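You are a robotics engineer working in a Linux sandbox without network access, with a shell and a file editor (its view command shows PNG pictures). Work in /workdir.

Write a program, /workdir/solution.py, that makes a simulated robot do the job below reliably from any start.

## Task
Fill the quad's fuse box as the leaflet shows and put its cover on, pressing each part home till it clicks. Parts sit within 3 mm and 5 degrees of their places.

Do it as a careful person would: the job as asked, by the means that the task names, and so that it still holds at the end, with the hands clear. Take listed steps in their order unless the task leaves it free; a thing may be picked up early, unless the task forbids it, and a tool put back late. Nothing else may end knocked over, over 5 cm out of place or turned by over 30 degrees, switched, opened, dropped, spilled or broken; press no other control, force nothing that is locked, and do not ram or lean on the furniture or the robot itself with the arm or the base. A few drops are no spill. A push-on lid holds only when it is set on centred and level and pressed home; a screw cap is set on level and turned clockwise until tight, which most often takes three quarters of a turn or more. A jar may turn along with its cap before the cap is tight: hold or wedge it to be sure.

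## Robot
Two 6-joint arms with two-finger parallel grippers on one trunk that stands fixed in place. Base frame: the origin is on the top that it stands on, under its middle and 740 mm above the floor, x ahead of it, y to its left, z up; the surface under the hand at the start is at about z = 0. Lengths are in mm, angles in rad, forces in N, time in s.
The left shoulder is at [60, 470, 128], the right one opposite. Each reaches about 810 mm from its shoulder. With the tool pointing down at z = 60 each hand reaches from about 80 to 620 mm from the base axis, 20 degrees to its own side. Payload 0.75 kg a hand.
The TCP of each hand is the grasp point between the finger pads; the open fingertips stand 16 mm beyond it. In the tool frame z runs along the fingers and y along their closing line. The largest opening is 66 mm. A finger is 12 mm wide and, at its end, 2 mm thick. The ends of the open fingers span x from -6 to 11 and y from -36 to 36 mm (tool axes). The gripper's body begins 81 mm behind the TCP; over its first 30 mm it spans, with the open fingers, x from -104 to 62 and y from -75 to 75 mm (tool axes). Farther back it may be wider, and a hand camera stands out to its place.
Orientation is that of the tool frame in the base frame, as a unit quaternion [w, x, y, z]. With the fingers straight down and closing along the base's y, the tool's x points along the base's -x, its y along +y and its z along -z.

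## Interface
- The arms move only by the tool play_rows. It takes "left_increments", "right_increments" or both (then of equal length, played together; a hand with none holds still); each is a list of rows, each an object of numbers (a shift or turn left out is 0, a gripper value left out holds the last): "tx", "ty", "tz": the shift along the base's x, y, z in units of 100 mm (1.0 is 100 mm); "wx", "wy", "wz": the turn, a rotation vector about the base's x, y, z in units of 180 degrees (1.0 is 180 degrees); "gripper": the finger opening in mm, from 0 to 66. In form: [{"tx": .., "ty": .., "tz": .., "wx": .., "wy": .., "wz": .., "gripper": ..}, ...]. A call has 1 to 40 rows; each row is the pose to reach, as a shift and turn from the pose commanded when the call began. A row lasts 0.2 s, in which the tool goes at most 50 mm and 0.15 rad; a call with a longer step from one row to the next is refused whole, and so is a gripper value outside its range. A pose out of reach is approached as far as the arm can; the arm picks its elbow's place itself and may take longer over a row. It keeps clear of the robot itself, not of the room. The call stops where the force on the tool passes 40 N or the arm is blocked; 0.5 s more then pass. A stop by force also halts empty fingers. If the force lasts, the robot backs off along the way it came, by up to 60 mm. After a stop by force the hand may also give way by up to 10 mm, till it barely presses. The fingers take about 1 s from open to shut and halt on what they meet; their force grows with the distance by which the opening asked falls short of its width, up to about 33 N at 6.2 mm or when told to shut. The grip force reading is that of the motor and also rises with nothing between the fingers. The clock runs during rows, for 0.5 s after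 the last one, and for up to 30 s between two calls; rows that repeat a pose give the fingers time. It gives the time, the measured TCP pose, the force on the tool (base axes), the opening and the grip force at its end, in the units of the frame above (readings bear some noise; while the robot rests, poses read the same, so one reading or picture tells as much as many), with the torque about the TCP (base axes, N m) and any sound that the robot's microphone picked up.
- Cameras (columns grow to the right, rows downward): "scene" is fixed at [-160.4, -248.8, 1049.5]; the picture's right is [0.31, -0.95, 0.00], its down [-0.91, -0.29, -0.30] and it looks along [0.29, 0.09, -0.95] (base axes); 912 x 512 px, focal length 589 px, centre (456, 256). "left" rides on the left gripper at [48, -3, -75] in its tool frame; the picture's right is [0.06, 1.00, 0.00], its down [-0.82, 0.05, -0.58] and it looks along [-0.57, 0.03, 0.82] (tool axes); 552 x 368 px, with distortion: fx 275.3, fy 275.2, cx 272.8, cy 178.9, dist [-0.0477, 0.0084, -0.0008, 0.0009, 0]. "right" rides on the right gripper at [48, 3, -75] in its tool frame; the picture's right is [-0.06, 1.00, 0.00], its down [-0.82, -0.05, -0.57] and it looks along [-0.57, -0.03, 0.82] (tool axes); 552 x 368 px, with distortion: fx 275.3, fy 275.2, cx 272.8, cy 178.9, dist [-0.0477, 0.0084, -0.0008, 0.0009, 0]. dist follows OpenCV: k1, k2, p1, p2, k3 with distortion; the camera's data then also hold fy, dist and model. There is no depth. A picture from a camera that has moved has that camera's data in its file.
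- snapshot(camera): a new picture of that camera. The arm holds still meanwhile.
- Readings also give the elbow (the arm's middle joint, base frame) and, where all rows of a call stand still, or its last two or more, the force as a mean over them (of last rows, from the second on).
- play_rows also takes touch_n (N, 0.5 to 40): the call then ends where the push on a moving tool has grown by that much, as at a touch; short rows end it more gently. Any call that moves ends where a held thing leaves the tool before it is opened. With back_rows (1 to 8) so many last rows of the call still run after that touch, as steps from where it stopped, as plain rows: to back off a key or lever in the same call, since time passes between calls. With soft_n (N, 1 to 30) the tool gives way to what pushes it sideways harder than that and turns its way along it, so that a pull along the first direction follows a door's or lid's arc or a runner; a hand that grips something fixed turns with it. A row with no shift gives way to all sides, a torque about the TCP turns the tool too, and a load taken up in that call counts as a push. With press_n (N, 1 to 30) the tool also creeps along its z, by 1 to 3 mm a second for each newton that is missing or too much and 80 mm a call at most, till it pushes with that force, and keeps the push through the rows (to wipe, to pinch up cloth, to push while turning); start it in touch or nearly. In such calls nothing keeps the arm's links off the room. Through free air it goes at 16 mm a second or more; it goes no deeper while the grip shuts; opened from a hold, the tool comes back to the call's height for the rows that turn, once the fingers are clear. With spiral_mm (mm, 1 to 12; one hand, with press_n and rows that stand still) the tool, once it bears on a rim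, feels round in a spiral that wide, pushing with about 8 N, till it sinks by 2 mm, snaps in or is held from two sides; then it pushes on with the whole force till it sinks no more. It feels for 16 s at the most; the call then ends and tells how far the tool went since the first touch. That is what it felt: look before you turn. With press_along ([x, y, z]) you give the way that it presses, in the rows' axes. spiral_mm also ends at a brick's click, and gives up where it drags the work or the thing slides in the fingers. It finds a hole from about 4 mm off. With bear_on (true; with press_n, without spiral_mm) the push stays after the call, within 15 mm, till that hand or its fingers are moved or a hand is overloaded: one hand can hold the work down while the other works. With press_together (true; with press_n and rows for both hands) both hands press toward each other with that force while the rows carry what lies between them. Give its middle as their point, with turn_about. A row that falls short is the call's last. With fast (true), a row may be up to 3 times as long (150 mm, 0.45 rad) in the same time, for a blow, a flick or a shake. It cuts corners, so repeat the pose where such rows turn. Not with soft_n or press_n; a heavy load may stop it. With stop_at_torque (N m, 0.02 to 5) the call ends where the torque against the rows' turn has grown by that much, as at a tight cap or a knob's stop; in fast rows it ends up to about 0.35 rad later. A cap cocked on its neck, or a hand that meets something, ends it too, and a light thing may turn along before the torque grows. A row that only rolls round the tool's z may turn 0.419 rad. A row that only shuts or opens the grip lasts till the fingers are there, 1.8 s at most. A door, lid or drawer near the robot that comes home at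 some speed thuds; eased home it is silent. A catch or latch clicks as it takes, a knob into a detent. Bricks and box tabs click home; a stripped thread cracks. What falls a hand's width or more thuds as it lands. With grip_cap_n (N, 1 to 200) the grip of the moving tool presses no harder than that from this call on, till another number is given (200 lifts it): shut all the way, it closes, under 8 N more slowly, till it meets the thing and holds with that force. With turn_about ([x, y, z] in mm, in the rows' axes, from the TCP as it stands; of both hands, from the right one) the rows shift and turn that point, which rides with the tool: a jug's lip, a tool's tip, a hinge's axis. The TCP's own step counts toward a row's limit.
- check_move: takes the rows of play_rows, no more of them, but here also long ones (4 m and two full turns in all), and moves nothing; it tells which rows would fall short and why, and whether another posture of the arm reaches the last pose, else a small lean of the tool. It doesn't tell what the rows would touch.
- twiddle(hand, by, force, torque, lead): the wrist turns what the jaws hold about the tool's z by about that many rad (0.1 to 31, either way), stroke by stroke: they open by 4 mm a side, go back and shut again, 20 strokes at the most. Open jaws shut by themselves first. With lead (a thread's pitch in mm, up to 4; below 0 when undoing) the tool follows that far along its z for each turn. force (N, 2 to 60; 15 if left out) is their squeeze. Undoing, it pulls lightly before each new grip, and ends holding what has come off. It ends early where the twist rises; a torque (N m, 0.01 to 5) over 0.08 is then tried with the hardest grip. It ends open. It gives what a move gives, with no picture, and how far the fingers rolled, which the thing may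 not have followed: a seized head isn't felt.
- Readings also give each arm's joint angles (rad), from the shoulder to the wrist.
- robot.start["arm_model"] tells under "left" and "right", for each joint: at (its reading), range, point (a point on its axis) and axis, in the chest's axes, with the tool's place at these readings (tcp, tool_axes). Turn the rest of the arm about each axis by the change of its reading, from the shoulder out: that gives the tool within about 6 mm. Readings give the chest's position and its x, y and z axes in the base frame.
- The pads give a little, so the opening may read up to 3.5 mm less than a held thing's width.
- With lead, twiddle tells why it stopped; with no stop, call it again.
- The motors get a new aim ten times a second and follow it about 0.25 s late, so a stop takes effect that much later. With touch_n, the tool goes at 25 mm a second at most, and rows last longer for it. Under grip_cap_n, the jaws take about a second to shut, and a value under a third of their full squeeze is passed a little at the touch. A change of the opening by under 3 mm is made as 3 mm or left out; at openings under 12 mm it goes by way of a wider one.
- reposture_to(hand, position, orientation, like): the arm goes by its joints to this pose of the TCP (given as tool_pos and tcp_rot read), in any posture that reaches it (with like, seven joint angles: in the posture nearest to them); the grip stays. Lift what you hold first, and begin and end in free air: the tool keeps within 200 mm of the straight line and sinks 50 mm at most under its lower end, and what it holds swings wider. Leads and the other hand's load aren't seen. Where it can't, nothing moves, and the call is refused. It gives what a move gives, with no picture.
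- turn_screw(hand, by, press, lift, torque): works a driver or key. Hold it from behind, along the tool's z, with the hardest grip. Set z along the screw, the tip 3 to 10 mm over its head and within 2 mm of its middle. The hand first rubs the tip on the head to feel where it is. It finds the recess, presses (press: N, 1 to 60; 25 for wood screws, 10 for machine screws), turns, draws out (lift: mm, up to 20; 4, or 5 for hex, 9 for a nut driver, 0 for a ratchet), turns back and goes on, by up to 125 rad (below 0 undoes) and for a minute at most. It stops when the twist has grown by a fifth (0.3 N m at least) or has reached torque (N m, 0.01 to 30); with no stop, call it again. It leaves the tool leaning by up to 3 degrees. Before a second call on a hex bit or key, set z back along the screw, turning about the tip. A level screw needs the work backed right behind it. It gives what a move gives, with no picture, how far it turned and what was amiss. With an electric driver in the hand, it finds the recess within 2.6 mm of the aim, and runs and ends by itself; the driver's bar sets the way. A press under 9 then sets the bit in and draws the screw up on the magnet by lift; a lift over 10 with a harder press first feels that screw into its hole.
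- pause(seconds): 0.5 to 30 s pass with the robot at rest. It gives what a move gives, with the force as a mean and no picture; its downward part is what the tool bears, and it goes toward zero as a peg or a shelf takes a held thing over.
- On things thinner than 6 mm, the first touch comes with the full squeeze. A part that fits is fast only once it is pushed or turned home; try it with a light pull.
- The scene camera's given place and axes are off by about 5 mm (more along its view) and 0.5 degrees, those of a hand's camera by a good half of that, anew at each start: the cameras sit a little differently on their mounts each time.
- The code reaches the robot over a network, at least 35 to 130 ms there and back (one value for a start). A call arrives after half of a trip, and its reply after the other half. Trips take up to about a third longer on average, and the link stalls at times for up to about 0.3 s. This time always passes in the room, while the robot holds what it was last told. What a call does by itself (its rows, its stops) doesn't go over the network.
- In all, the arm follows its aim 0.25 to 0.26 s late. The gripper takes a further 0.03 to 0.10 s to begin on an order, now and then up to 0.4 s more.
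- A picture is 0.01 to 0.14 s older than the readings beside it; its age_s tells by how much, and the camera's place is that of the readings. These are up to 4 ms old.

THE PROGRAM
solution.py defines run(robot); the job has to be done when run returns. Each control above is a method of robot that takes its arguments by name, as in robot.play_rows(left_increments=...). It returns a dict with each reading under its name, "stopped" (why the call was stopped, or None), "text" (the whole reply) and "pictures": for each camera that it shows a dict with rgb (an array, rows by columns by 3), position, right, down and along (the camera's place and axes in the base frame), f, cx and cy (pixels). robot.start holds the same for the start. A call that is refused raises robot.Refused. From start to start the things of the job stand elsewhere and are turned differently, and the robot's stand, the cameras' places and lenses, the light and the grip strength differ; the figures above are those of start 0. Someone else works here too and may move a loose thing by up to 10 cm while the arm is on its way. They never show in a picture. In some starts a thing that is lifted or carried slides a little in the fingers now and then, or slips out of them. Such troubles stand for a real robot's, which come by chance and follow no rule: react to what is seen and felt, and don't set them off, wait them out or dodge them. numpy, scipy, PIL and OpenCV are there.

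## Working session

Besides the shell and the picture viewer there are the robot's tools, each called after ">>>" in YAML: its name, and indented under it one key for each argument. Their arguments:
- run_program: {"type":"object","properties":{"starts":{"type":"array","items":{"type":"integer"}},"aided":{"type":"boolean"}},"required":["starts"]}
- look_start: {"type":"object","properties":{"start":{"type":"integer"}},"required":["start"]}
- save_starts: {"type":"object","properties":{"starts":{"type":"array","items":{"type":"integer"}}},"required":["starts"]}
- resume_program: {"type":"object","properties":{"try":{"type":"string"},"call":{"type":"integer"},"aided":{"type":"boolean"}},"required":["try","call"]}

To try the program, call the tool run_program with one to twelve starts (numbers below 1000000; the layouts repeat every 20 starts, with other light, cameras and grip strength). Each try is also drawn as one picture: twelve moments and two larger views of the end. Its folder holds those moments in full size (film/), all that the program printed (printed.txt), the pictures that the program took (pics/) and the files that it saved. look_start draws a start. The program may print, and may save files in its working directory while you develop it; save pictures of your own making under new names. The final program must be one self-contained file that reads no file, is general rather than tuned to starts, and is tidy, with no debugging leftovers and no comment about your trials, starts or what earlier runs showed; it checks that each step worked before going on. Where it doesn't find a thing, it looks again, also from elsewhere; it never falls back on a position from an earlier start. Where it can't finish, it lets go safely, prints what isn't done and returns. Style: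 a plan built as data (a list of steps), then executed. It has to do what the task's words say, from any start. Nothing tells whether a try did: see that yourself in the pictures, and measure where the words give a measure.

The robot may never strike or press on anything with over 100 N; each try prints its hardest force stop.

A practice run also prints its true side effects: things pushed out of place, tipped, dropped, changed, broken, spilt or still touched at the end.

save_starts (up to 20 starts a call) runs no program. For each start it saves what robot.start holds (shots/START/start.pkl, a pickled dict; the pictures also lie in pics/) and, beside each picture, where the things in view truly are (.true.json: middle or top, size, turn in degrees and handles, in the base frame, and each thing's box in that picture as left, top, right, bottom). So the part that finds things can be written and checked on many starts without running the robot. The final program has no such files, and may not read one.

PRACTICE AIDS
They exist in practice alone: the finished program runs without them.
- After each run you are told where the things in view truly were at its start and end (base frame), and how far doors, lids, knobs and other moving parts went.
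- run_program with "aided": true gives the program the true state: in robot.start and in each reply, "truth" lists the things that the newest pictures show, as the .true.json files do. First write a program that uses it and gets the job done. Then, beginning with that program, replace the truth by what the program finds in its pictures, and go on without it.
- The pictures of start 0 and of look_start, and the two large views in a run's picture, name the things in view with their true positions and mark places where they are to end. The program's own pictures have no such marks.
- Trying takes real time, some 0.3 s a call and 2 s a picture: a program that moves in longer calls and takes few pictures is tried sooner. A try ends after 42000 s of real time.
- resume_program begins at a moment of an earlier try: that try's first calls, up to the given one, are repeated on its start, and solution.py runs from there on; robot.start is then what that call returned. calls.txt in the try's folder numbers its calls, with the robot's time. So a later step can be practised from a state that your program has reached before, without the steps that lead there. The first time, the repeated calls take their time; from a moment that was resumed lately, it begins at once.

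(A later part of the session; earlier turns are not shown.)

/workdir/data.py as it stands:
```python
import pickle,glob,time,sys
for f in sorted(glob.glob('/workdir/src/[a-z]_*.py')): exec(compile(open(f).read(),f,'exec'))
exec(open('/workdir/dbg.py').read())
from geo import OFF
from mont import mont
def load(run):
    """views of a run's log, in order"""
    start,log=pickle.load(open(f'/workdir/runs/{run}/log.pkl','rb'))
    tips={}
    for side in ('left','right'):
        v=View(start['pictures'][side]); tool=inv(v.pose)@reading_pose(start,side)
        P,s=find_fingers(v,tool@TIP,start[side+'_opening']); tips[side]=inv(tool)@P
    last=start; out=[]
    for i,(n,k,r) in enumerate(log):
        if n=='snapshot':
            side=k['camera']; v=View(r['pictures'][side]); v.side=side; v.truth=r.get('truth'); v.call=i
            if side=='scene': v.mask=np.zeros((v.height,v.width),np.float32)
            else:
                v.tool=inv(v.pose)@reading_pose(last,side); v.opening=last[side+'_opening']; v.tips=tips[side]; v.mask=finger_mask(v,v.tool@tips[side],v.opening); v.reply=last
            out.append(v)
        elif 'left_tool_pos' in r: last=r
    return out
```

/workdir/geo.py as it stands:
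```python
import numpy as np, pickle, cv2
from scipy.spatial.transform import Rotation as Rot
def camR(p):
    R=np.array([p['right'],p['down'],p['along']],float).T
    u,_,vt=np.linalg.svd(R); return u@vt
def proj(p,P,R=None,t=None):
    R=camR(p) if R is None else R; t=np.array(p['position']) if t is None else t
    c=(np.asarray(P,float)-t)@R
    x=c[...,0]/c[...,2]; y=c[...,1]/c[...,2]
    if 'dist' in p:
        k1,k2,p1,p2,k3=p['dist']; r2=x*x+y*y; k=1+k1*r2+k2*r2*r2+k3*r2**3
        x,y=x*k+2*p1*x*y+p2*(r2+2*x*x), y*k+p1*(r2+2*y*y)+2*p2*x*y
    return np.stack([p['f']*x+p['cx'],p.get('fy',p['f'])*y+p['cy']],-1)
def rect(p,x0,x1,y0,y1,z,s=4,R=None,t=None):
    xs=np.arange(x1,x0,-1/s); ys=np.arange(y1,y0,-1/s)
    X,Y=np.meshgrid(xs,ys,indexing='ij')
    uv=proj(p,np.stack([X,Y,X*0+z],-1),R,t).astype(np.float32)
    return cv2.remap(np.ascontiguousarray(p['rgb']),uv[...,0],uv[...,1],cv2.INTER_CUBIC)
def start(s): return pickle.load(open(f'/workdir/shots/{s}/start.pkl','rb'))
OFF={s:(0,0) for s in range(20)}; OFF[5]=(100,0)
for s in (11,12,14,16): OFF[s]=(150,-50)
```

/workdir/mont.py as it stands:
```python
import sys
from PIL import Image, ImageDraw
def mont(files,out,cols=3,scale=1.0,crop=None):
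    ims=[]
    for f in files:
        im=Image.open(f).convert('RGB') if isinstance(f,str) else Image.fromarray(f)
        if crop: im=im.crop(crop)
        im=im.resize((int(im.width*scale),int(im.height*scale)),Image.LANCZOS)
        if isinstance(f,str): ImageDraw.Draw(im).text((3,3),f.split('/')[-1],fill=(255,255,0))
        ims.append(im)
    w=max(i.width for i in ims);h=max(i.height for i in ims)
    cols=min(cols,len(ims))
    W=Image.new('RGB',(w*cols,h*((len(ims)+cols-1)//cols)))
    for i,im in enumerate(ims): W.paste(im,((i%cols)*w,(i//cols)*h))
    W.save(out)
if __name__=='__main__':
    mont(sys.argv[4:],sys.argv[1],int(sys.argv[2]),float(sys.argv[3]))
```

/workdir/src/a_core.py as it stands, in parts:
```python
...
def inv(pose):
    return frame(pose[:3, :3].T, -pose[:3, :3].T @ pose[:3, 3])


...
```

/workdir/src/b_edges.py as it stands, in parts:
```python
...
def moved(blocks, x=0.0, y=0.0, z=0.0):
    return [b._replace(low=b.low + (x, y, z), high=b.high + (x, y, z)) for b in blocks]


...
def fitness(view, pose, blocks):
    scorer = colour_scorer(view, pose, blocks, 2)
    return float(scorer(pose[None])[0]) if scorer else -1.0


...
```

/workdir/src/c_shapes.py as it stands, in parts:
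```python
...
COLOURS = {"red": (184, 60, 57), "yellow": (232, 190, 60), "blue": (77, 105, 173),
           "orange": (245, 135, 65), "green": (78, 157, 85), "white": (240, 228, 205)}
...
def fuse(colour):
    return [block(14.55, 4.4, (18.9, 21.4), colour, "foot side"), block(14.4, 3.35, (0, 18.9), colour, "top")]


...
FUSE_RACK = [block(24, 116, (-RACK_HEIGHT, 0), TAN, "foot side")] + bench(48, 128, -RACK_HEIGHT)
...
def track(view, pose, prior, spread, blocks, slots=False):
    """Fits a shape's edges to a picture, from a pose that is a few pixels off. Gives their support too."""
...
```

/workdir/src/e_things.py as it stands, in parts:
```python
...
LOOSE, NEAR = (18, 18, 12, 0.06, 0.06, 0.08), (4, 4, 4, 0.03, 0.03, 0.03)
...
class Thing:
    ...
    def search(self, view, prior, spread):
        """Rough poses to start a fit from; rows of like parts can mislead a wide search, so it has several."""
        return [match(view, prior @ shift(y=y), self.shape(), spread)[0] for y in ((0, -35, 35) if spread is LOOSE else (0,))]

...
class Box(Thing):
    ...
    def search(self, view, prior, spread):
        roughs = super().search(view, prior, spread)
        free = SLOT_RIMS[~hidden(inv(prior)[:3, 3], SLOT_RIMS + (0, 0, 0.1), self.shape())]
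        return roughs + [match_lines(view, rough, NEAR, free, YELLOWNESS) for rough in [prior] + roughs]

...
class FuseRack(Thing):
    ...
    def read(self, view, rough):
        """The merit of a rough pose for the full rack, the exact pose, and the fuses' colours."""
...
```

>>> run_program:
  starts: [1000,1002,1003,1004,1005,1006,1007,1008,1009,1012,1014,1017]
  aided: true

```text
start 1000: the program ran to its end; ended at 989 s after 649 calls; force stops 1, the hardest at 60 N; side effects: none; picture: runs/031_start1000/film.png
truly, at the start (base frame, mm): yellow maxi fuse middle [128.0, 100.0, 23.0], turned -90.0 degrees; green maxi fuse middle [128.0, 220.0, 23.0], turned -90.0 degrees; orange maxi fuse middle [128.0, 60.0, 23.0], turned -90.0 degrees; red maxi fuse middle [128.0, 140.0, 23.0], turned -90.0 degrees; blue maxi fuse middle [128.0, 260.0, 23.0], turned -90.0 degrees; cube relay middle [103.0, -281.0, 26.0], turned -90.0 degrees; cube relay middle [103.0, -339.0, 26.0], turned -90.0 degrees; clear fuse cover middle [194.0, -312.0, 23.0], turned -105.0 degrees; fuse box leaflet middle [396.0, -359.0, 133.0], turned -79.0 degrees; white maxi fuse middle [128.0, 180.0, 23.0], turned -90.0 degrees
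truly, at the end (base frame, mm): yellow maxi fuse middle [127.0, -47.0, 38.0], turned -90.0 degrees; green maxi fuse middle [128.0, -101.0, 38.0], turned -90.0 degrees; orange maxi fuse middle [127.0, -83.0, 38.0], turned -90.0 degrees; red maxi fuse middle [127.0, -29.0, 38.0], turned -90.0 degrees; blue maxi fuse middle [127.0, -65.0, 38.0], turned -90.0 degrees; cube relay middle [128.0, -163.0, 41.0], turned -90.0 degrees; cube relay middle [128.0, -129.0, 41.0], turned -90.0 degrees; clear fuse cover middle [128.0, -100.0, 40.0], turned -90.0 degrees; fuse box leaflet middle [399.0, -360.0, 133.0], turned -79.0 degrees; flashlight middle [438.0, 485.0, 22.0], turned -35.0 degrees; white maxi fuse middle [128.0, 180.0, 23.0], turned -90.0 degrees
drop 2 [([150.0, -281.0, 14.0], 90, -61.0), ([103.0, -339.0, 26.0], 0, -90.0)]
413 FAULT stopped in row 4 (right hand): the force on the tool passed its limit at 60 N (the readings are from
604 FAULT it moved in the fingers
The fuse box is filled and covered.
MB 250 cpu 276

start 1002: the program ran to its end; ended at 964 s after 645 calls; force stops 0; side effects: none; picture: runs/031_start1002/film.png
truly, at the start (base frame, mm): yellow maxi fuse middle [128.0, 100.0, 23.0], turned -90.0 degrees; green maxi fuse middle [128.0, 220.0, 23.0], turned -90.0 degrees; orange maxi fuse middle [128.0, 60.0, 23.0], turned -90.0 degrees; red maxi fuse middle [128.0, 140.0, 23.0], turned -90.0 degrees; blue maxi fuse middle [128.0, 260.0, 23.0], turned -90.0 degrees; cube relay middle [103.0, -281.0, 26.0], turned -90.0 degrees; cube relay middle [103.0, -339.0, 26.0], turned -90.0 degrees; clear fuse cover middle [212.0, -307.0, 23.0], turned -95.0 degrees; fuse box leaflet middle [412.0, -336.0, 133.0], turned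 -76.0 degrees; white maxi fuse middle [128.0, 180.0, 23.0], turned -90.0 degrees; flashlight middle [438.0, 485.0, 22.0], turned -35.0 degrees
truly, at the end (base frame, mm): yellow maxi fuse middle [128.0, -47.0, 38.0], turned -90.0 degrees; green maxi fuse middle [128.0, -101.0, 38.0], turned -90.0 degrees; orange maxi fuse middle [129.0, -83.0, 38.0], turned -90.0 degrees; red maxi fuse middle [129.0, -29.0, 38.0], turned -90.0 degrees; blue maxi fuse middle [129.0, -65.0, 38.0], turned -90.0 degrees; cube relay middle [128.0, -163.0, 40.0], turned -89.0 degrees; cube relay middle [128.0, -129.0, 40.0], turned -90.0 degrees; clear fuse cover middle [128.0, -100.0, 40.0], turned -90.0 degrees; fuse box leaflet middle [412.0, -336.0, 133.0], turned -76.0 degrees; flashlight middle [438.0, 485.0, 22.0], turned -35.0 degrees; white maxi fuse middle [128.0, 180.0, 23.0], turned -90.0 degrees
287 HEARD pop
287 FAULT it sat crooked
drop 4 [([-4.0, -279.0, 14.0], 90, -19.0), ([103.0, -339.0, 26.0], 0, -90.0)]
The fuse box is filled and covered.
MB 232 cpu 282

start 1003: the program ran to its end; ended at 1344 s after 839 calls; force stops 0; side effects: none; picture: runs/031_start1003/film.png
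truly, at the start (base frame, mm): yellow maxi fuse middle [128.0, 100.0, 23.0], turned -90.0 degrees; green maxi fuse middle [128.0, 220.0, 23.0], turned -90.0 degrees; orange maxi fuse middle [128.0, 60.0, 23.0], turned -90.0 degrees; red maxi fuse middle [128.0, 140.0, 23.0], turned -90.0 degrees; blue maxi fuse middle [128.0, 260.0, 23.0], turned -90.0 degrees; cube relay middle [103.0, -281.0, 26.0], turned -90.0 degrees; cube relay middle [103.0, -339.0, 26.0], turned -90.0 degrees; clear fuse cover middle [197.0, -316.0, 23.0], turned -91.0 degrees; fuse box leaflet middle [404.0, -342.0, 133.0], turned -82.0 degrees; white maxi fuse middle [128.0, 180.0, 23.0], turned -90.0 degrees; flashlight middle [438.0, 485.0, 22.0], turned -35.0 degrees
truly, at the end (base frame, mm): yellow maxi fuse middle [128.0, -47.0, 38.0], turned -90.0 degrees; green maxi fuse middle [128.0, -101.0, 38.0], turned -90.0 degrees; orange maxi fuse middle [127.0, -83.0, 38.0], turned -90.0 degrees; red maxi fuse middle [128.0, -29.0, 38.0], turned -90.0 degrees; blue maxi fuse middle [127.0, -65.0, 38.0], turned -90.0 degrees; cube relay middle [128.0, -129.0, 41.0], turned -90.0 degrees; cube relay middle [128.0, -163.0, 41.0], turned -90.0 degrees; clear fuse cover middle [128.0, -100.0, 40.0], turned -90.0 degrees; fuse box leaflet middle [404.0, -342.0, 133.0], turned -82.0 degrees; flashlight middle [438.0, 485.0, 22.0], turned -35.0 degrees; white maxi fuse middle [128.0, 180.0, 23.0], turned -90.0 degrees
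drop 7 [([128.0, -129.0, 41.0], 1, -90.0), ([159.0, -252.0, 18.0], 180, -117.0)]
424 FAULT the dropped relay isn't where it was seen
671 FAULT the cover isn't where it was seen
682 FAULT the cover isn't where it was seen
693 FAULT the cover isn't where it was seen
704 FAULT the cover isn't where it was seen
718 FAULT the cover has been moved
763 FAULT it moved in the fingers
The fuse box is filled and covered.
MB 246 cpu 358

start 1004: the program ran to its end; ended at 853 s after 596 calls; force stops 0; side effects: none; picture: runs/031_start1004/film.png
truly, at the start (base frame, mm): yellow maxi fuse middle [128.0, 100.0, 23.0], turned -90.0 degrees; green maxi fuse middle [128.0, 220.0, 23.0], turned -90.0 degrees; orange maxi fuse middle [128.0, 60.0, 23.0], turned -90.0 degrees; red maxi fuse middle [128.0, 140.0, 23.0], turned -90.0 degrees; blue maxi fuse middle [128.0, 260.0, 23.0], turned -90.0 degrees; cube relay middle [103.0, -281.0, 26.0], turned -90.0 degrees; cube relay middle [103.0, -339.0, 26.0], turned -90.0 degrees; clear fuse cover middle [209.0, -307.0, 23.0], turned -77.0 degrees; fuse box leaflet middle [423.0, -333.0, 133.0], turned -78.0 degrees; white maxi fuse middle [128.0, 180.0, 23.0], turned -90.0 degrees; flashlight middle [438.0, 485.0, 22.0], turned -35.0 degrees
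truly, at the end (base frame, mm): yellow maxi fuse middle [128.0, -47.0, 38.0], turned -90.0 degrees; green maxi fuse middle [128.0, -101.0, 38.0], turned -90.0 degrees; orange maxi fuse middle [127.0, -83.0, 37.0], turned -90.0 degrees; red maxi fuse middle [127.0, -29.0, 38.0], turned -90.0 degrees; blue maxi fuse middle [127.0, -65.0, 38.0], turned -90.0 degrees; cube relay middle [103.0, -282.0, 26.0], turned -91.0 degrees; cube relay middle [103.0, -339.0, 26.0], turned -88.0 degrees; clear fuse cover middle [209.0, -307.0, 23.0], turned -77.0 degrees; fuse box leaflet middle [423.0, -333.0, 133.0], turned -78.0 degrees; flashlight middle [438.0, 485.0, 22.0], turned -35.0 degrees; white maxi fuse middle [128.0, 180.0, 23.0], turned -90.0 degrees
drop 1 [([103.0, -282.0, 26.0], 0, -91.0), ([103.0, -339.0, 26.0], 0, -90.0)]
340 FAULT the relay rack isn't where it was seen
367 FAULT the relay rack is nowhere to be seen
392 FAULT the relay rack isn't where it was seen
419 FAULT the relay rack is nowhere to be seen
444 FAULT the relay rack isn't where it was seen
523 HEARD pop
523 FAULT it sat crooked
556 FAULT the relay rack isn't where it was seen
592 FAULT the relay rack isn't where it was seen
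Stopped: the relay rack isn't where it was seen. Not done: fit the winch relay, fit the lamps relay, find the cover, fit the cover
MB 230 cpu 258

start 1005: the program ran to its end; ended at 1022 s after 654 calls; force stops 0; side effects: none; picture: runs/031_start1005/film.png
truly, at the start (base frame, mm): yellow maxi fuse middle [228.0, 100.0, 23.0], turned -90.0 degrees; green maxi fuse middle [228.0, 220.0, 23.0], turned -90.0 degrees; orange maxi fuse middle [228.0, 60.0, 23.0], turned -90.0 degrees; red maxi fuse middle [228.0, 140.0, 23.0], turned -90.0 degrees; blue maxi fuse middle [228.0, 260.0, 23.0], turned -90.0 degrees; cube relay middle [203.0, -339.0, 26.0], turned -90.0 degrees; clear fuse cover middle [274.0, -357.0, 23.0], turned -98.0 degrees; white maxi fuse middle [228.0, 180.0, 23.0], turned -90.0 degrees; fuse box leaflet middle [502.0, -354.0, 133.0], turned -79.0 degrees
truly, at the end (base frame, mm): yellow maxi fuse middle [227.0, -47.0, 38.0], turned -90.0 degrees; green maxi fuse middle [227.0, -101.0, 38.0], turned -90.0 degrees; orange maxi fuse middle [228.0, -83.0, 38.0], turned -90.0 degrees; red maxi fuse middle [228.0, -29.0, 38.0], turned -90.0 degrees; blue maxi fuse middle [227.0, -65.0, 38.0], turned -90.0 degrees; cube relay middle [228.0, -129.0, 41.0], turned -90.0 degrees; cube relay middle [140.0, -46.0, 18.0], turned -127.0 degrees; clear fuse cover middle [274.0, -357.0, 23.0], turned -98.0 degrees; fuse box leaflet middle [505.0, -357.0, 133.0], turned -79.0 degrees; white maxi fuse middle [228.0, 180.0, 23.0], turned -90.0 degrees
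314 HEARD pop
315 FAULT it sat crooked
drop 7 [([228.0, -129.0, 41.0], 0, -90.0), ([213.0, -227.0, 20.0], 173, 64.0)]
461 FAULT the dropped relay isn't where it was seen
517 FAULT the hand doesn't get there
533 FAULT the hand doesn't get there
549 FAULT the hand doesn't get there
565 FAULT the hand doesn't get there
581 FAULT the hand doesn't get there
597 FAULT the hand doesn't get there
650 FAULT the hand doesn't get there
Stopped: the hand doesn't get there. Not done: fit the lamps relay, find the cover, fit the cover
MB 230 cpu 336

start 1006: the program ran to its end; ended at 690 s after 369 calls; force stops 0; side effects: none; picture: runs/031_start1006/film.png
truly, at the start (base frame, mm): yellow maxi fuse middle [128.0, 100.0, 23.0], turned -90.0 degrees; green maxi fuse middle [128.0, 220.0, 23.0], turned -90.0 degrees; orange maxi fuse middle [128.0, 60.0, 23.0], turned -90.0 degrees; red maxi fuse middle [128.0, 140.0, 23.0], turned -90.0 degrees; blue maxi fuse middle [128.0, 260.0, 23.0], turned -90.0 degrees; cube relay middle [103.0, -281.0, 26.0], turned -90.0 degrees; cube relay middle [103.0, -339.0, 26.0], turned -90.0 degrees; clear fuse cover middle [198.0, -269.0, 23.0], turned -105.0 degrees; fuse box leaflet middle [377.0, -332.0, 133.0], turned -87.0 degrees; white maxi fuse middle [128.0, 180.0, 23.0], turned -90.0 degrees
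truly, at the end (base frame, mm): yellow maxi fuse middle [128.0, -47.0, 38.0], turned -90.0 degrees; green maxi fuse middle [128.0, -101.0, 38.0], turned -90.0 degrees; orange maxi fuse middle [129.0, -83.0, 38.0], turned -90.0 degrees; red maxi fuse middle [128.0, -29.0, 38.0], turned -90.0 degrees; blue maxi fuse middle [128.0, 260.0, 23.0], turned -90.0 degrees; cube relay middle [103.0, -281.0, 26.0], turned -90.0 degrees; cube relay middle [103.0, -339.0, 26.0], turned -90.0 degrees; clear fuse cover middle [198.0, -269.0, 23.0], turned -105.0 degrees; fuse box leaflet middle [377.0, -332.0, 133.0], turned -87.0 degrees; flashlight middle [438.0, 485.0, 22.0], turned -35.0 degrees; white maxi fuse middle [128.0, 180.0, 23.0], turned -90.0 degrees
243 FAULT the fuse rack isn't where it was seen
265 FAULT the fuse rack isn't where it was seen
292 FAULT the fuse rack has been moved
301 FAULT the fuse rack isn't where it was seen
325 FAULT the fuse rack has been moved
334 FAULT the fuse rack isn't where it was seen
356 FAULT the fuse rack has been moved
365 FAULT the fuse rack isn't where it was seen
Stopped: the fuse rack isn't where it was seen. Not done: fit the blue fuse, drop, fit the winch relay, fit the lamps relay, find the cover, fit the cover
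MB 230 cpu 206

start 1007: the program ran to its end; ended at 1253 s after 812 calls; force stops 2, the hardest at 52 N; side effects: none; picture: runs/031_start1007/film.png
truly, at the start (base frame, mm): yellow maxi fuse middle [128.0, 100.0, 23.0], turned -90.0 degrees; green maxi fuse middle [128.0, 220.0, 23.0], turned -90.0 degrees; orange maxi fuse middle [128.0, 60.0, 23.0], turned -90.0 degrees; red maxi fuse middle [128.0, 140.0, 23.0], turned -90.0 degrees; blue maxi fuse middle [128.0, 260.0, 23.0], turned -90.0 degrees; cube relay middle [103.0, -281.0, 26.0], turned -90.0 degrees; cube relay middle [103.0, -339.0, 26.0], turned -90.0 degrees; clear fuse cover middle [212.0, -279.0, 23.0], turned -100.0 degrees; fuse box leaflet middle [373.0, -312.0, 133.0], turned -91.0 degrees; white maxi fuse middle [128.0, 180.0, 23.0], turned -90.0 degrees; flashlight middle [438.0, 485.0, 22.0], turned -35.0 degrees
truly, at the end (base frame, mm): yellow maxi fuse middle [129.0, -47.0, 38.0], turned -90.0 degrees; green maxi fuse middle [129.0, -101.0, 38.0], turned -90.0 degrees; orange maxi fuse middle [128.0, -83.0, 38.0], turned -90.0 degrees; red maxi fuse middle [129.0, -29.0, 38.0], turned -90.0 degrees; blue maxi fuse middle [129.0, -65.0, 38.0], turned -90.0 degrees; cube relay middle [128.0, -129.0, 40.0], turned -90.0 degrees; cube relay middle [128.0, -163.0, 40.0], turned -90.0 degrees; clear fuse cover middle [128.0, -100.0, 40.0], turned -90.0 degrees; fuse box leaflet middle [373.0, -312.0, 133.0], turned -91.0 degrees; flashlight middle [438.0, 485.0, 22.0], turned -35.0 degrees; white maxi fuse middle [128.0, 180.0, 23.0], turned -90.0 degrees
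drop 5 [([128.0, -129.0, 40.0], 0, -90.0), ([114.0, -217.0, 16.0], 95, -90.0)]
423 FAULT stopped in row 2 (right hand): the force on the tool passed its limit at 47 N (the readings are from
443 FAULT stopped in row 2 (right hand): the force on the tool passed its limit at 52 N (the readings are from
498 FAULT it slipped out of the fingers
The fuse box is filled and covered.
MB 234 cpu 350

start 1008: the program ran to its end; ended at 554 s after 336 calls; force stops 1, the hardest at 44 N; side effects: none; picture: runs/031_start1008/film.png
truly, at the start (base frame, mm): yellow maxi fuse middle [128.0, 100.0, 23.0], turned -90.0 degrees; green maxi fuse middle [128.0, 220.0, 23.0], turned -90.0 degrees; orange maxi fuse middle [128.0, 60.0, 23.0], turned -90.0 degrees; red maxi fuse middle [128.0, 140.0, 23.0], turned -90.0 degrees; blue maxi fuse middle [128.0, 260.0, 23.0], turned -90.0 degrees; cube relay middle [103.0, -281.0, 26.0], turned -90.0 degrees; cube relay middle [103.0, -339.0, 26.0], turned -90.0 degrees; clear fuse cover middle [248.0, -317.0, 23.0], turned -104.0 degrees; fuse box leaflet middle [420.0, -343.0, 133.0], turned -91.0 degrees; white maxi fuse middle [128.0, 180.0, 23.0], turned -90.0 degrees; flashlight middle [438.0, 485.0, 22.0], turned -35.0 degrees
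truly, at the end (base frame, mm): yellow maxi fuse middle [127.0, -47.0, 38.0], turned -90.0 degrees; green maxi fuse middle [127.0, -101.0, 39.0], turned -90.0 degrees; orange maxi fuse middle [118.0, 9.0, 7.0], turned 90.0 degrees; red maxi fuse middle [127.0, -29.0, 38.0], turned -90.0 degrees; blue maxi fuse middle [128.0, 260.0, 23.0], turned -90.0 degrees; cube relay middle [103.0, -281.0, 26.0], turned -90.0 degrees; cube relay middle [103.0, -339.0, 26.0], turned -90.0 degrees; clear fuse cover middle [248.0, -317.0, 23.0], turned -104.0 degrees; fuse box leaflet middle [420.0, -343.0, 133.0], turned -91.0 degrees; flashlight middle [438.0, 485.0, 22.0], turned -35.0 degrees; white maxi fuse middle [128.0, 180.0, 23.0], turned -90.0 degrees
240 FAULT it doesn't click
247 FAULT it doesn't show clearly in the fingers
253 FAULT it doesn't show clearly in the fingers
284 FAULT the fuse rack isn't where it was seen
297 FAULT the fuse rack isn't where it was seen
308 FAULT the fuse rack has been moved
317 FAULT the fuse rack isn't where it was seen
332 FAULT the fuse rack isn't where it was seen
Stopped: the fuse rack isn't where it was seen. Not done: fit the orange fuse, fit the blue fuse, drop, fit the winch relay, fit the lamps relay, find the cover, fit the cover
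MB 231 cpu 163

start 1009: the program ran to its end; ended at 903 s after 589 calls; force stops 0; side effects: none; picture: runs/031_start1009/film.png
truly, at the start (base frame, mm): yellow maxi fuse middle [128.0, 100.0, 23.0], turned -90.0 degrees; green maxi fuse middle [128.0, 220.0, 23.0], turned -90.0 degrees; orange maxi fuse middle [128.0, 60.0, 23.0], turned -90.0 degrees; red maxi fuse middle [128.0, 140.0, 23.0], turned -90.0 degrees; blue maxi fuse middle [128.0, 260.0, 23.0], turned -90.0 degrees; cube relay middle [103.0, -281.0, 26.0], turned -90.0 degrees; cube relay middle [103.0, -339.0, 26.0], turned -90.0 degrees; clear fuse cover middle [238.0, -345.0, 23.0], turned -110.0 degrees; fuse box leaflet middle [440.0, -320.0, 133.0], turned -85.0 degrees; white maxi fuse middle [128.0, 180.0, 23.0], turned -90.0 degrees; flashlight middle [438.0, 485.0, 22.0], turned -35.0 degrees
truly, at the end (base frame, mm): yellow maxi fuse middle [129.0, -47.0, 38.0], turned -90.0 degrees; green maxi fuse middle [128.0, -101.0, 38.0], turned -90.0 degrees; orange maxi fuse middle [128.0, -83.0, 38.0], turned -90.0 degrees; red maxi fuse middle [129.0, -29.0, 38.0], turned -90.0 degrees; blue maxi fuse middle [129.0, -65.0, 38.0], turned -90.0 degrees; cube relay middle [128.0, -129.0, 40.0], turned -90.0 degrees; cube relay middle [128.0, -163.0, 40.0], turned -90.0 degrees; clear fuse cover middle [128.0, -100.0, 40.0], turned -90.0 degrees; fuse box leaflet middle [440.0, -320.0, 133.0], turned -85.0 degrees; flashlight middle [438.0, 485.0, 22.0], turned -35.0 degrees; white maxi fuse middle [128.0, 180.0, 23.0], turned -90.0 degrees
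drop 4 [([128.0, -129.0, 40.0], 1, -90.0), ([-14.0, -328.0, 14.0], 90, 18.0)]
554 FAULT it moved in the fingers
The fuse box is filled and covered.
MB 235 cpu 241

start 1012: the program ran to its end; ended at 1224 s after 609 calls; force stops 0; side effects: none; picture: runs/031_start1012/film.png
truly, at the start (base frame, mm): yellow maxi fuse middle [278.0, 50.0, 23.0], turned -90.0 degrees; green maxi fuse middle [278.0, 170.0, 23.0], turned -90.0 degrees; orange maxi fuse middle [278.0, 10.0, 23.0], turned -90.0 degrees; red maxi fuse middle [278.0, 90.0, 23.0], turned -90.0 degrees; blue maxi fuse middle [278.0, 210.0, 23.0], turned -90.0 degrees; cube relay middle [253.0, -331.0, 26.0], turned -90.0 degrees; cube relay middle [253.0, -389.0, 26.0], turned -90.0 degrees; clear fuse cover middle [330.0, -445.0, 23.0], turned -93.0 degrees; white maxi fuse middle [278.0, 130.0, 23.0], turned -90.0 degrees; fuse box leaflet middle [531.0, -395.0, 133.0], turned -83.0 degrees
truly, at the end (base frame, mm): yellow maxi fuse middle [279.0, -97.0, 37.0], turned -90.0 degrees; green maxi fuse middle [278.0, -151.0, 38.0], turned -90.0 degrees; orange maxi fuse middle [279.0, -133.0, 38.0], turned -90.0 degrees; red maxi fuse middle [279.0, -79.0, 38.0], turned -90.0 degrees; blue maxi fuse middle [279.0, -115.0, 38.0], turned -90.0 degrees; cube relay middle [105.0, -297.0, 14.0], turned 171.0 degrees; cube relay middle [278.0, -179.0, 40.0], turned -90.0 degrees; clear fuse cover middle [330.0, -445.0, 23.0], turned -93.0 degrees; fuse box leaflet middle [531.0, -395.0, 133.0], turned -83.0 degrees; white maxi fuse middle [278.0, 130.0, 23.0], turned -90.0 degrees
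drop 4 [([105.0, -297.0, 14.0], 90, 171.0), ([253.0, -389.0, 26.0], 0, -90.0)]
437 FAULT a relay was dropped and is nowhere to be seen
463 FAULT a relay was dropped and is nowhere to be seen
489 FAULT a relay was dropped and is nowhere to be seen
511 FAULT a relay was dropped and is nowhere to be seen
533 FAULT a relay was dropped and is nowhere to be seen
559 FAULT a relay was dropped and is nowhere to be seen
581 FAULT a relay was dropped and is nowhere to be seen
607 FAULT a relay was dropped and is nowhere to be seen
Stopped: a relay was dropped and is nowhere to be seen. Not done: fit the lamps relay, find the cover, fit the cover
MB 230 cpu 572

start 1014: the program ran to its end; ended at 1012 s after 660 calls; force stops 0; side effects: none; picture: runs/031_start1014/film.png
truly, at the start (base frame, mm): yellow maxi fuse middle [278.0, 50.0, 23.0], turned -90.0 degrees; green maxi fuse middle [278.0, 170.0, 23.0], turned -90.0 degrees; orange maxi fuse middle [278.0, 10.0, 23.0], turned -90.0 degrees; red maxi fuse middle [278.0, 90.0, 23.0], turned -90.0 degrees; blue maxi fuse middle [278.0, 210.0, 23.0], turned -90.0 degrees; cube relay middle [253.0, -331.0, 26.0], turned -90.0 degrees; cube relay middle [253.0, -389.0, 26.0], turned -90.0 degrees; clear fuse cover middle [323.0, -429.0, 23.0], turned -89.0 degrees; white maxi fuse middle [278.0, 130.0, 23.0], turned -90.0 degrees; fuse box leaflet middle [542.0, -398.0, 133.0], turned -88.0 degrees
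truly, at the end (base frame, mm): yellow maxi fuse middle [279.0, -97.0, 38.0], turned -90.0 degrees; green maxi fuse middle [279.0, -151.0, 38.0], turned -90.0 degrees; orange maxi fuse middle [279.0, -133.0, 38.0], turned -90.0 degrees; red maxi fuse middle [278.0, -79.0, 38.0], turned -90.0 degrees; blue maxi fuse middle [279.0, -115.0, 38.0], turned -90.0 degrees; cube relay middle [278.0, -213.0, 40.0], turned -90.0 degrees; cube relay middle [278.0, -179.0, 41.0], turned -90.0 degrees; clear fuse cover middle [278.0, -150.0, 40.0], turned -90.0 degrees; fuse box leaflet middle [542.0, -398.0, 133.0], turned -88.0 degrees; white maxi fuse middle [278.0, 130.0, 23.0], turned -90.0 degrees
drop 7 [([86.0, -121.0, 14.0], 90, -142.0), ([253.0, -389.0, 26.0], 0, -90.0)]
The fuse box is filled and covered.
MB 236 cpu 284

start 1017: the program ran to its end; ended at 1001 s after 687 calls; force stops 0; side effects: none; picture: runs/031_start1017/film.png
truly, at the start (base frame, mm): yellow maxi fuse middle [128.0, 100.0, 23.0], turned -90.0 degrees; green maxi fuse middle [128.0, 220.0, 23.0], turned -90.0 degrees; orange maxi fuse middle [128.0, 60.0, 23.0], turned -90.0 degrees; red maxi fuse middle [128.0, 140.0, 23.0], turned -90.0 degrees; blue maxi fuse middle [128.0, 260.0, 23.0], turned -90.0 degrees; cube relay middle [103.0, -281.0, 26.0], turned -90.0 degrees; cube relay middle [103.0, -339.0, 26.0], turned -90.0 degrees; clear fuse cover middle [210.0, -322.0, 23.0], turned -101.0 degrees; fuse box leaflet middle [396.0, -373.0, 133.0], turned -94.0 degrees; white maxi fuse middle [128.0, 180.0, 23.0], turned -90.0 degrees
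truly, at the end (base frame, mm): yellow maxi fuse middle [129.0, -47.0, 38.0], turned -90.0 degrees; green maxi fuse middle [129.0, -101.0, 38.0], turned -90.0 degrees; orange maxi fuse middle [129.0, -83.0, 38.0], turned -90.0 degrees; red maxi fuse middle [128.0, -29.0, 38.0], turned -90.0 degrees; blue maxi fuse middle [129.0, -65.0, 38.0], turned -90.0 degrees; cube relay middle [128.0, -129.0, 41.0], turned -90.0 degrees; cube relay middle [128.0, -163.0, 40.0], turned -90.0 degrees; clear fuse cover middle [128.0, -100.0, 40.0], turned -90.0 degrees; fuse box leaflet middle [396.0, -373.0, 133.0], turned -94.0 degrees; flashlight middle [438.0, 485.0, 22.0], turned -35.0 degrees; white maxi fuse middle [128.0, 180.0, 23.0], turned -90.0 degrees
384 FAULT the hand doesn't get there
drop 4 [([128.0, -129.0, 41.0], 1, -90.0), ([195.0, -156.0, 14.0], 90, -173.0)]
The fuse box is filled and covered.
MB 231 cpu 282
```

```bash
cd /workdir; awk '$1>205 && $1<305' runs/031_start1006/notes.txt | grep -v -E " (sink|hover|feel|relaxed|clicked) " | cut -c1-170; grep "see fuse rack" runs/031_start1006/notes.txt | awk '$1<205' | cut -c1-100
```

```text
206 see fuse box m 2.46 w 2.5 sl 8/8 [ 0.5 -0.3 -0.2 0.1 0.2 0. ]
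208 see fuse box m 2.67 w 2.5 sl 9/9 [ 0. 0.3 0.2 0.2 -0.1 -0. ]
212 see fuse box m 2.72 w 1 sl 11/11 [-0. -0.3 0. -0.1 0.1 0. ]
215 see fuse box m 2.70 w 1 sl 9/9 [ 0. -0. -0. -0.1 -0. 0. ]
240 see fuse box m 2.55 w 4 sl 9/9 [-0.9 0.4 -0.2 -0. -0. -0. ]
243 see fuse rack m -1.00 w 4 sl 0/0 [ 0.9 -0.6 0.7 -0.1 -3.1 -0.3]
243 see fuse rack m -1.00 w 18 sl 0/0 [ 0.7 -9.7 2.2 1.1 0.3 0.1]
243 fault the fuse rack isn't where it was seen
247 survey fuse rack None None []
249 survey fuse rack right (220, 50, 0) [(0.58, 119, 126)]
252 survey fuse rack left (220, 250, 15) [(0.59, 126, 131)]
254 survey fuse rack left (220, 50, 0) []
257 survey fuse rack right (380, 50, 0) [(0.88, 107, 198), (0.68, 124, 244)]
262 see fuse box m 2.67 w 4 sl 9/9 [-0.2 -0.2 0. -0. -0.1 -0. ]
265 see fuse rack m 1.29 w 18 sl 0/0 [ 25.9 -64.3 -7.4 -9.5 3. -1.7]
265 fault the fuse rack isn't where it was seen
269 survey fuse rack None None []
271 survey fuse rack left (220, 250, 15) [(0.61, 127, 131)]
274 survey fuse rack right (220, 50, 0) [(0.56, 119, 122)]
277 survey fuse rack left (220, 50, 0) []
279 survey fuse rack left (380, 250, 15) []
281 survey fuse rack left (300, 450, 15) [(0.66, 118, 122), (0.65, 128, 147)]
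284 survey fuse rack right (380, 50, 0) [(0.88, 109, 198), (0.71, 122, 257)]
289 see fuse box m 2.65 w 4 sl 9/9 [ 0. 0.3 0.2 0. -0.1 0. ]
292 see fuse rack m 1.26 w 18 sl 0/0 [ 20. -66.3 2.4 -0.8 1.2 0.4]
292 fault the fuse rack has been moved
298 see fuse box m 2.62 w 4 sl 9/9 [-0.1 -0.2 -0.2 -0. 0. -0. ]
301 see fuse rack m -1.00 w 4 sl 0/0 [ 2. 3.4 2.8 -1.5 -1.5 -0.4]
301 see fuse rack m -1.00 w 18 sl 0/0 [ 1.9 3.5 3. -1.4 -1.7 -0.4]
301 fault the fuse rack isn't where it was seen
28 see fuse rack m 1.53 w 4 sl 0/0 [ 2.9 -0.8 0.1 0. -0.4 -0. ]
31 see fuse rack m 1.58 w 4 sl 0/0 [-0. 0.2 -0.2 -0.4 0. 0. ]
33 see fuse rack m 1.53 w 4 sl 0/0 [ 0.2 0.1 0. -0. -0. -0. ]
83 see fuse rack m 1.60 w 4 sl 0/0 [-1.1 -0. 0.1 0.6 0. 0. ]
86 see fuse rack m 1.59 w 4 sl 0/0 [ 0.1 -0.1 -0.1 -0.3 -0. 0. ]
88 see fuse rack m 1.58 w 4 sl 0/0 [-0.2 -0.1 -0.2 0.1 0. 0. ]
135 see fuse rack m 1.54 w 4 sl 0/0 [-2. 0.2 -0.7 -0.1 -0.3 0. ]
138 see fuse rack m 1.56 w 4 sl 0/0 [-0. -0.4 0.3 0. 0. 0. ]
141 see fuse rack m 1.61 w 4 sl 0/0 [ 0.4 -0.4 0.3 -0.1 -0. -0. ]
189 see fuse rack m 1.45 w 4 sl 0/0 [ 4.1 0.1 -0.8 -2.1 0.1 -0.1]
192 see fuse rack m 1.43 w 4 sl 0/0 [-0.2 0.7 0.7 2.2 0.1 0.1]
195 see fuse rack m 1.31 w 4 sl 0/0 [ 0.2 -0.1 0.5 0.2 -0.1 -0.1]
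```

```bash
cd /workdir && awk '$1>195 && $1<300' runs/031_start1008/notes.txt | cut -c1-170
```

```text
197 feel orange fuse s 0.69 [-0. 0.1 -1.2 1.8 0.2 0.2] 28.1
197 lifted [ 10.8 140.5] h 49.5 [0.7 0.2 2.2] [-1. -0. -3.] ([133.0, 59.0, 87.0], 0, -89.0)
201 feel orange fuse s 0.72 S [ 0.1 0. -1.6 1.5 -0.1 0.4] 28.1
201 see fuse box m 2.60 w 2.5 sl 8/8 [ 0.1 1.3 1.4 1.2 -0.5 -0.1]
201 hover [1.9 0.1] h 60.5 [-1.2 0.4 0.2] [ 1. -10. 1.] ([129.0, -83.0, 101.0], 1, -90.0)
203 feel orange fuse s 0.72 S [-0. 0.2 -1.2 1.2 0.2 0.3] 28.1
203 see fuse box m 2.46 w 2.5 sl 8/8 [ 1. -0.6 -2.9 -1. 0.8 0.1]
203 hover [-2.9 2.3] h 51.8 [ 0.5 -0.8 -0. ] [ 1. -2. 1.] ([125.0, -81.0, 90.0], 1, -90.0)
207 feel orange fuse s 0.73 S [-0. 0.2 -1.3 1.3 0.2 0.3] 28.1
207 see fuse box m 2.62 w 1 sl 9/9 [ 2.2 0.2 0.6 -0.2 -0.3 0.6]
207 hover [-2.8 -0.1] h 23.0 [ 0.4 0.4 -0.3] [ 1. -9. -0.] ([125.0, -83.0, 61.0], 0, -90.0)
210 feel orange fuse s 0.69 [-0.1 0.2 -1.7 2.9 0.3 0.3] 28.1
210 see fuse box m 2.65 w 1 sl 9/9 [ 0.4 -0.3 -0. -0. 0.4 -0. ]
210 hover [-0.8 0.3] h 16.6 [ 1.3 -0.2 0. ] [ 2. -9. -0.] ([127.0, -83.0, 55.0], 1, -90.0)
211 sink [0. 0.1] [-0.4 1.2] h 14.7 [ 0.2 0.1 -0. ] [ 1. -8. 0.] ([127.0, -82.0, 53.0], 2, -90.0)
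212 sink [0. 1.] [0.8 0.2] h 14.7 [-0.1 -0.2 -0.2] [ 1. -6. -0.] ([128.0, -82.0, 53.0], 2, -90.0)
213 sink [0. 1.] [0.9 1.3] h 11.2 [-0.1 -0.2 0.1] [ 1. -8. 0.] ([128.0, -81.0, 50.0], 2, -90.0)
214 sink [0. 1.1] [-0.7 1. ] h 11.7 [-0.2 0.2 -0.1] [-1. 5. -1.] ([127.0, -82.0, 50.0], 2, -90.0)
215 sink [0. 1.1] [0.3 1. ] h 9.1 [0.1 0.3 0.1] [-1. 7. 1.] ([127.0, -82.0, 48.0], 4, -90.0)
216 sink [0. 1.1] [0.4 1. ] h 8.7 [ 0.1 -0.1 0.1] [ 2. -8. 2.] ([127.0, -82.0, 47.0], 4, -90.0)
217 feel orange fuse s 0.68 [-0.1 -0.2 -1. -1.1 0.3 0.3] 28.1
218 sink [ 0.3 -0.3] [-1.1 -1.4] h 11.7 [-0.7 0. -0.2] [-1. 8. 4.] ([126.0, -84.0, 50.0], 1, -90.0)
219 sink [-0.5 -1.3] [-1.1 -1.4] h 11.6 [-0.3 -0.2 -0.2] [0. 6. 7.] ([126.0, -85.0, 50.0], 0, -90.0)
220 sink [-0.5 -1.3] [-1.2 -1.4] h 11.6 [ 0.1 -0.1 -0.1] [-1. 7. 9.] ([126.0, -85.0, 50.0], 0, -90.0)
221 sink [-0.5 -1.4] [-1.4 -1.8] h 11.6 [0.1 0.3 0.3] [-0. -1. 18.] ([127.0, -85.0, 50.0], 0, -90.0)
222 sink [-0.6 -1.6] [-1.3 -1.8] h 11.8 [-0.5 -0.2 0.1] [ 1. -8. 12.] ([126.0, -84.0, 50.0], 1, -90.0)
223 sink [-0.6 -1.8] [-1.4 -1.5] h 11.4 [ 0.6 0.2 -0.2] [-2. 5. 16.] ([126.0, -85.0, 50.0], 1, -90.0)
224 sink [-0.6 -1.7] [-1.2 -1.6] h 11.6 [-0.4 0.1 -0.1] [ 0. -7. 14.] ([126.0, -84.0, 50.0], 0, -90.0)
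225 sink [-0.5 -1.6] [-1.3 -1.5] h 11.3 [-0.4 -0. -0.1] [-2. 4. 17.] ([127.0, -84.0, 50.0], 0, -90.0)
226 sink [-0.6 -1.6] [-1.3 -1.5] h 11.2 [ 0.1 -0. -0.1] [-3. 7. 20.] ([127.0, -84.0, 50.0], 0, -90.0)
227 sink [-0.6 -1.6] [-1.2 -1.5] h 11.3 [ 0.3 -0. -0. ] [-1. -3. 17.] ([127.0, -84.0, 50.0], 0, -90.0)
228 sink [-0.5 -1.6] [-1.2 -1.6] h 11.3 [-0. -0. -0.1] [-1. -4. 21.] ([127.0, -84.0, 50.0], 0, -90.0)
229 sink [-0.5 -1.6] [-1.1 -2.3] h 5.3 [ 0.4 0.1 -0. ] [-2. 6. 23.] ([127.0, -85.0, 50.0], 3, -90.0)
230 sink [-0.5 -1.8] [-0.8 -2.3] h 3.4 [-0.2 0.2 0.1] [ -0. -10. 18.] ([127.0, -85.0, 50.0], 2, -90.0)
231 sink [-0.3 -2.5] [-1. -2.3] h 3.2 [-0.1 0.1 0.1] [-3. 5. 22.] ([127.0, -85.0, 50.0], 2, -90.0)
232 sink [-0.4 -2.5] [-0.9 -1.9] h 2.7 [ 0.1 0.1 -0. ] [-4. 5. 24.] ([127.0, -85.0, 50.0], 2, -90.0)
233 sink [-0.4 -2.5] [-0.8 -3.6] h 0.8 [ 0.1 0.1 -0.1] [-4. 7. 24.] ([127.0, -87.0, 50.0], 8, -90.0)
234 sink [-0.3 -3.6] [-0.5 -3.7] h 1.0 [-0.4 -0. -0.1] [ -2. -10. 19.] ([127.0, -86.0, 50.0], 7, -90.0)
235 sink [-0.2 -3.8] [-0.6 -3.8] h 0.3 [ 0.3 -0.2 -0. ] [-5. 8. 25.] ([127.0, -87.0, 50.0], 9, -90.0)
236 sink [-0.2 -3.7] [-0.5 -4.2] h 0.0 [-0.4 -0.1 0.1] [ -2. -10. 22.] ([127.0, -87.0, 50.0], 9, -90.0)
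237 sink [-0.2 -4.4] [-0.7 -4.2] h -0.4 [ 0.1 -0. -0. ] [-5. 8. 27.] ([127.0, -87.0, 50.0], 10, -90.0)
238 sink [-0.3 -4.2] [-0.6 -4.3] h -0.2 [-0.2 0.2 -0.1] [-3. -7. 25.] ([127.0, -87.0, 50.0], 10, -90.0)
239 sink [-0.2 -4.3] [ 0.4 -3.5] h -6.6 [ 0.8 -0. -0.2] [-5. 7. 28.] ([127.0, -89.0, 48.0], 18, -90.0) at 44 N (the readings are from after the stop); the commanded pose 
240 relaxed [ 1.1 -4.3] h -4.6 [ 0.7 -0.9 -0. ] [-1. 5. -2.] ([127.0, -90.0, 51.0], 18, -89.0)
240 fault it doesn't click
247 feel orange fuse s 0.45 [ -0.1 -4.1 10.2 -14.3 -0.2 -0.8] 27.0
247 fault it doesn't show clearly in the fingers
249 SHORT n: row 3 (row 3: the arm is stretched; short by 3.0 mm and 0.0 rad)
253 feel orange fuse s 0.39 [ 0.3 -3.6 10.6 -3.8 -0.9 -1. ] 27.0
253 fault it doesn't show clearly in the fingers
255 SHORT n: row 4 (row 4: the arm is stretched; short by 10.0 mm and 0.0 rad)
257 SHORT n: row 3 (row 3: the arm is stretched; short by 23.0 mm and 0.035 rad)
262 sink [0. 0.] [-2. 2.] h 14.3 [0.3 0.1 0.5] [ 1. -1. 1.] ([127.0, 61.0, 55.0], 17, -89.0)
263 sink [0. 0.] [ 0.5 -0.3] h 15.2 [-0.2 0.1 0.1] [-1. 4. 0.] ([129.0, 59.0, 56.0], 16, -89.0)
264 sink [0. 0.] [ 0.8 -0.5] h 12.1 [ 0.1 0.1 -0.2] [-1. 3. 0.] ([129.0, 59.0, 53.0], 17, -90.0)
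265 sink [0. 0.] [-0.7 0. ] h 11.4 [ 0. 0. -0.2] [ 0. -4. -1.] ([128.0, 59.0, 52.0], 17, -90.0)
266 sink [0. 0.] [0.8 0.9] h 9.1 [-0.1 -0.4 0.2] [ 0. -1. 1.] ([129.0, 60.0, 50.0], 17, -89.0)
267 sink [0. 0.] [ 0.9 -1.2] h 9.3 [ 0.2 0.2 -0.3] [-1. 3. -0.] ([129.0, 58.0, 50.0], 17, -90.0)
268 sink [0. 0.] [-1.1 2.1] h 6.1 [0.5 0.1 0.3] [ 1. -4. -0.] ([127.0, 61.0, 47.0], 17, -89.0)
269 sink [-0.9 1.3] [-0.8 -0.2] h 6.1 [-0.1 -0.1 0. ] [ 1. -5. -1.] ([127.0, 59.0, 47.0], 16, -90.0)
270 sink [-0.7 0.9] [-0.1 1.7] h 3.5 [-0. 0.1 -0.1] [ 0. -4. -1.] ([127.0, 61.0, 44.0], 16, -90.0)
271 sink [-0.3 1.3] [-0.1 1.4] h 2.3 [-0.2 0.1 -0.1] [ 0. -0. 1.] ([127.0, 60.0, 44.0], 16, -90.0)
272 sink [-0.4 1.2] [-0.2 0. ] h -0.6 [ 0. -0.2 -0.1] [-1. 3. 0.] ([127.0, 59.0, 40.0], 17, -90.0)
273 sink [-0.4 0.9] [1.3 2.7] h -4.3 [0.2 0.1 0.3] [ 0. -1. 1.] ([128.0, 62.0, 37.0], 17, -89.0)
281 see fuse box m 2.57 w 4 sl 11/12 [-3.7 -0.3 1.5 0.3 -0.5 -0.6]
284 see fuse rack m -1.00 w 4 sl 0/0 [-1. 2.9 15. 3.1 0.5 -0.6]
284 see fuse rack m -1.00 w 18 sl 0/0 [-2.8 -1.6 5.4 3. -0.1 -0.3]
284 fault the fuse rack isn't where it was seen
288 survey fuse rack None None [(0.79, 122, 169)]
290 survey fuse rack left (220, 250, 15) [(0.66, 109, 145)]
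294 see fuse box m 2.55 w 4 sl 11/12 [-0.2 0.8 0.2 0.6 -0.3 -0.2]
297 see fuse rack m -1.00 w 18 sl 0/0 [-12.4 -0.4 13.5 -1.9 0.1 4.4]
297 fault the fuse rack isn't where it was seen
```

```bash
cd /workdir && python - <<'E'
from mont import mont
import cv2,glob
L=lambda s,ns:[cv2.imread(glob.glob(f'runs/031_start{s}/d{n:03d}_see*')[0])[...,::-1] for n in ns]
ims=L(1006,(189,243,292,301))+L(1004,(340,))+L(1008,(284,))
mont([cv2.resize(i,None,fx=.55,fy=.55,interpolation=cv2.INTER_AREA) for i in ims],'v/a.png',3,1)
E
cat > s7.py <<'E'
exec(open('data.py').read())
run=sys.argv[1]; vs={v.call+1:v for v in load(run)}
N=pickle.load(open(f'runs/{run}/notes.pkl','rb'))
import re
col=eval(re.search(r'colours (\{.*?\})',open(f'runs/{run}/notes.txt').read()).group(1))
for n in N:
    if n[1]=='see' and n[2]=='fuse rack':
        v=vs[n[0]]; sh=FUSE_RACK+[b for y in n[6] for b in moved(fuse(COLOURS[col[y]]),y=y)]
        pr=inv(v.pose)@n[4]; p,share=track(v,inv(v.pose)@n[3],pr,NEAR,sh)
        print(n[0],n[6],round(share,2),round(fitness(v,p,sh),2))
E
python s7.py 031_start1006 | head -16
```

```text
28 [-100, -60, -20, 20, 60, 100] 0.79 0.76
31 [-100, -60, -20, 20, 60, 100] 0.83 0.76
33 [-100, -60, -20, 20, 60, 100] 0.74 0.79
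83 [-100, -60, 20, 60, 100] 0.85 0.77
86 [-100, -60, 20, 60, 100] 0.81 0.79
88 [-100, -60, 20, 60, 100] 0.77 0.8
135 [-100, -60, 60, 100] 0.82 0.72
138 [-100, -60, 60, 100] 0.81 0.78
141 [-100, -60, 60, 100] 0.83 0.78
189 [-100, -60, 60] 0.79 0.66
192 [-100, -60, 60] 0.71 0.7
195 [-100, -60, 60] 0.61 0.68
243 [-100, 60] 0.51 0.43
243 [-100, 60] 0.59 0.49
265 [-100, 60] 0.52 0.52
292 [-100, 60] 0.51 0.51
```

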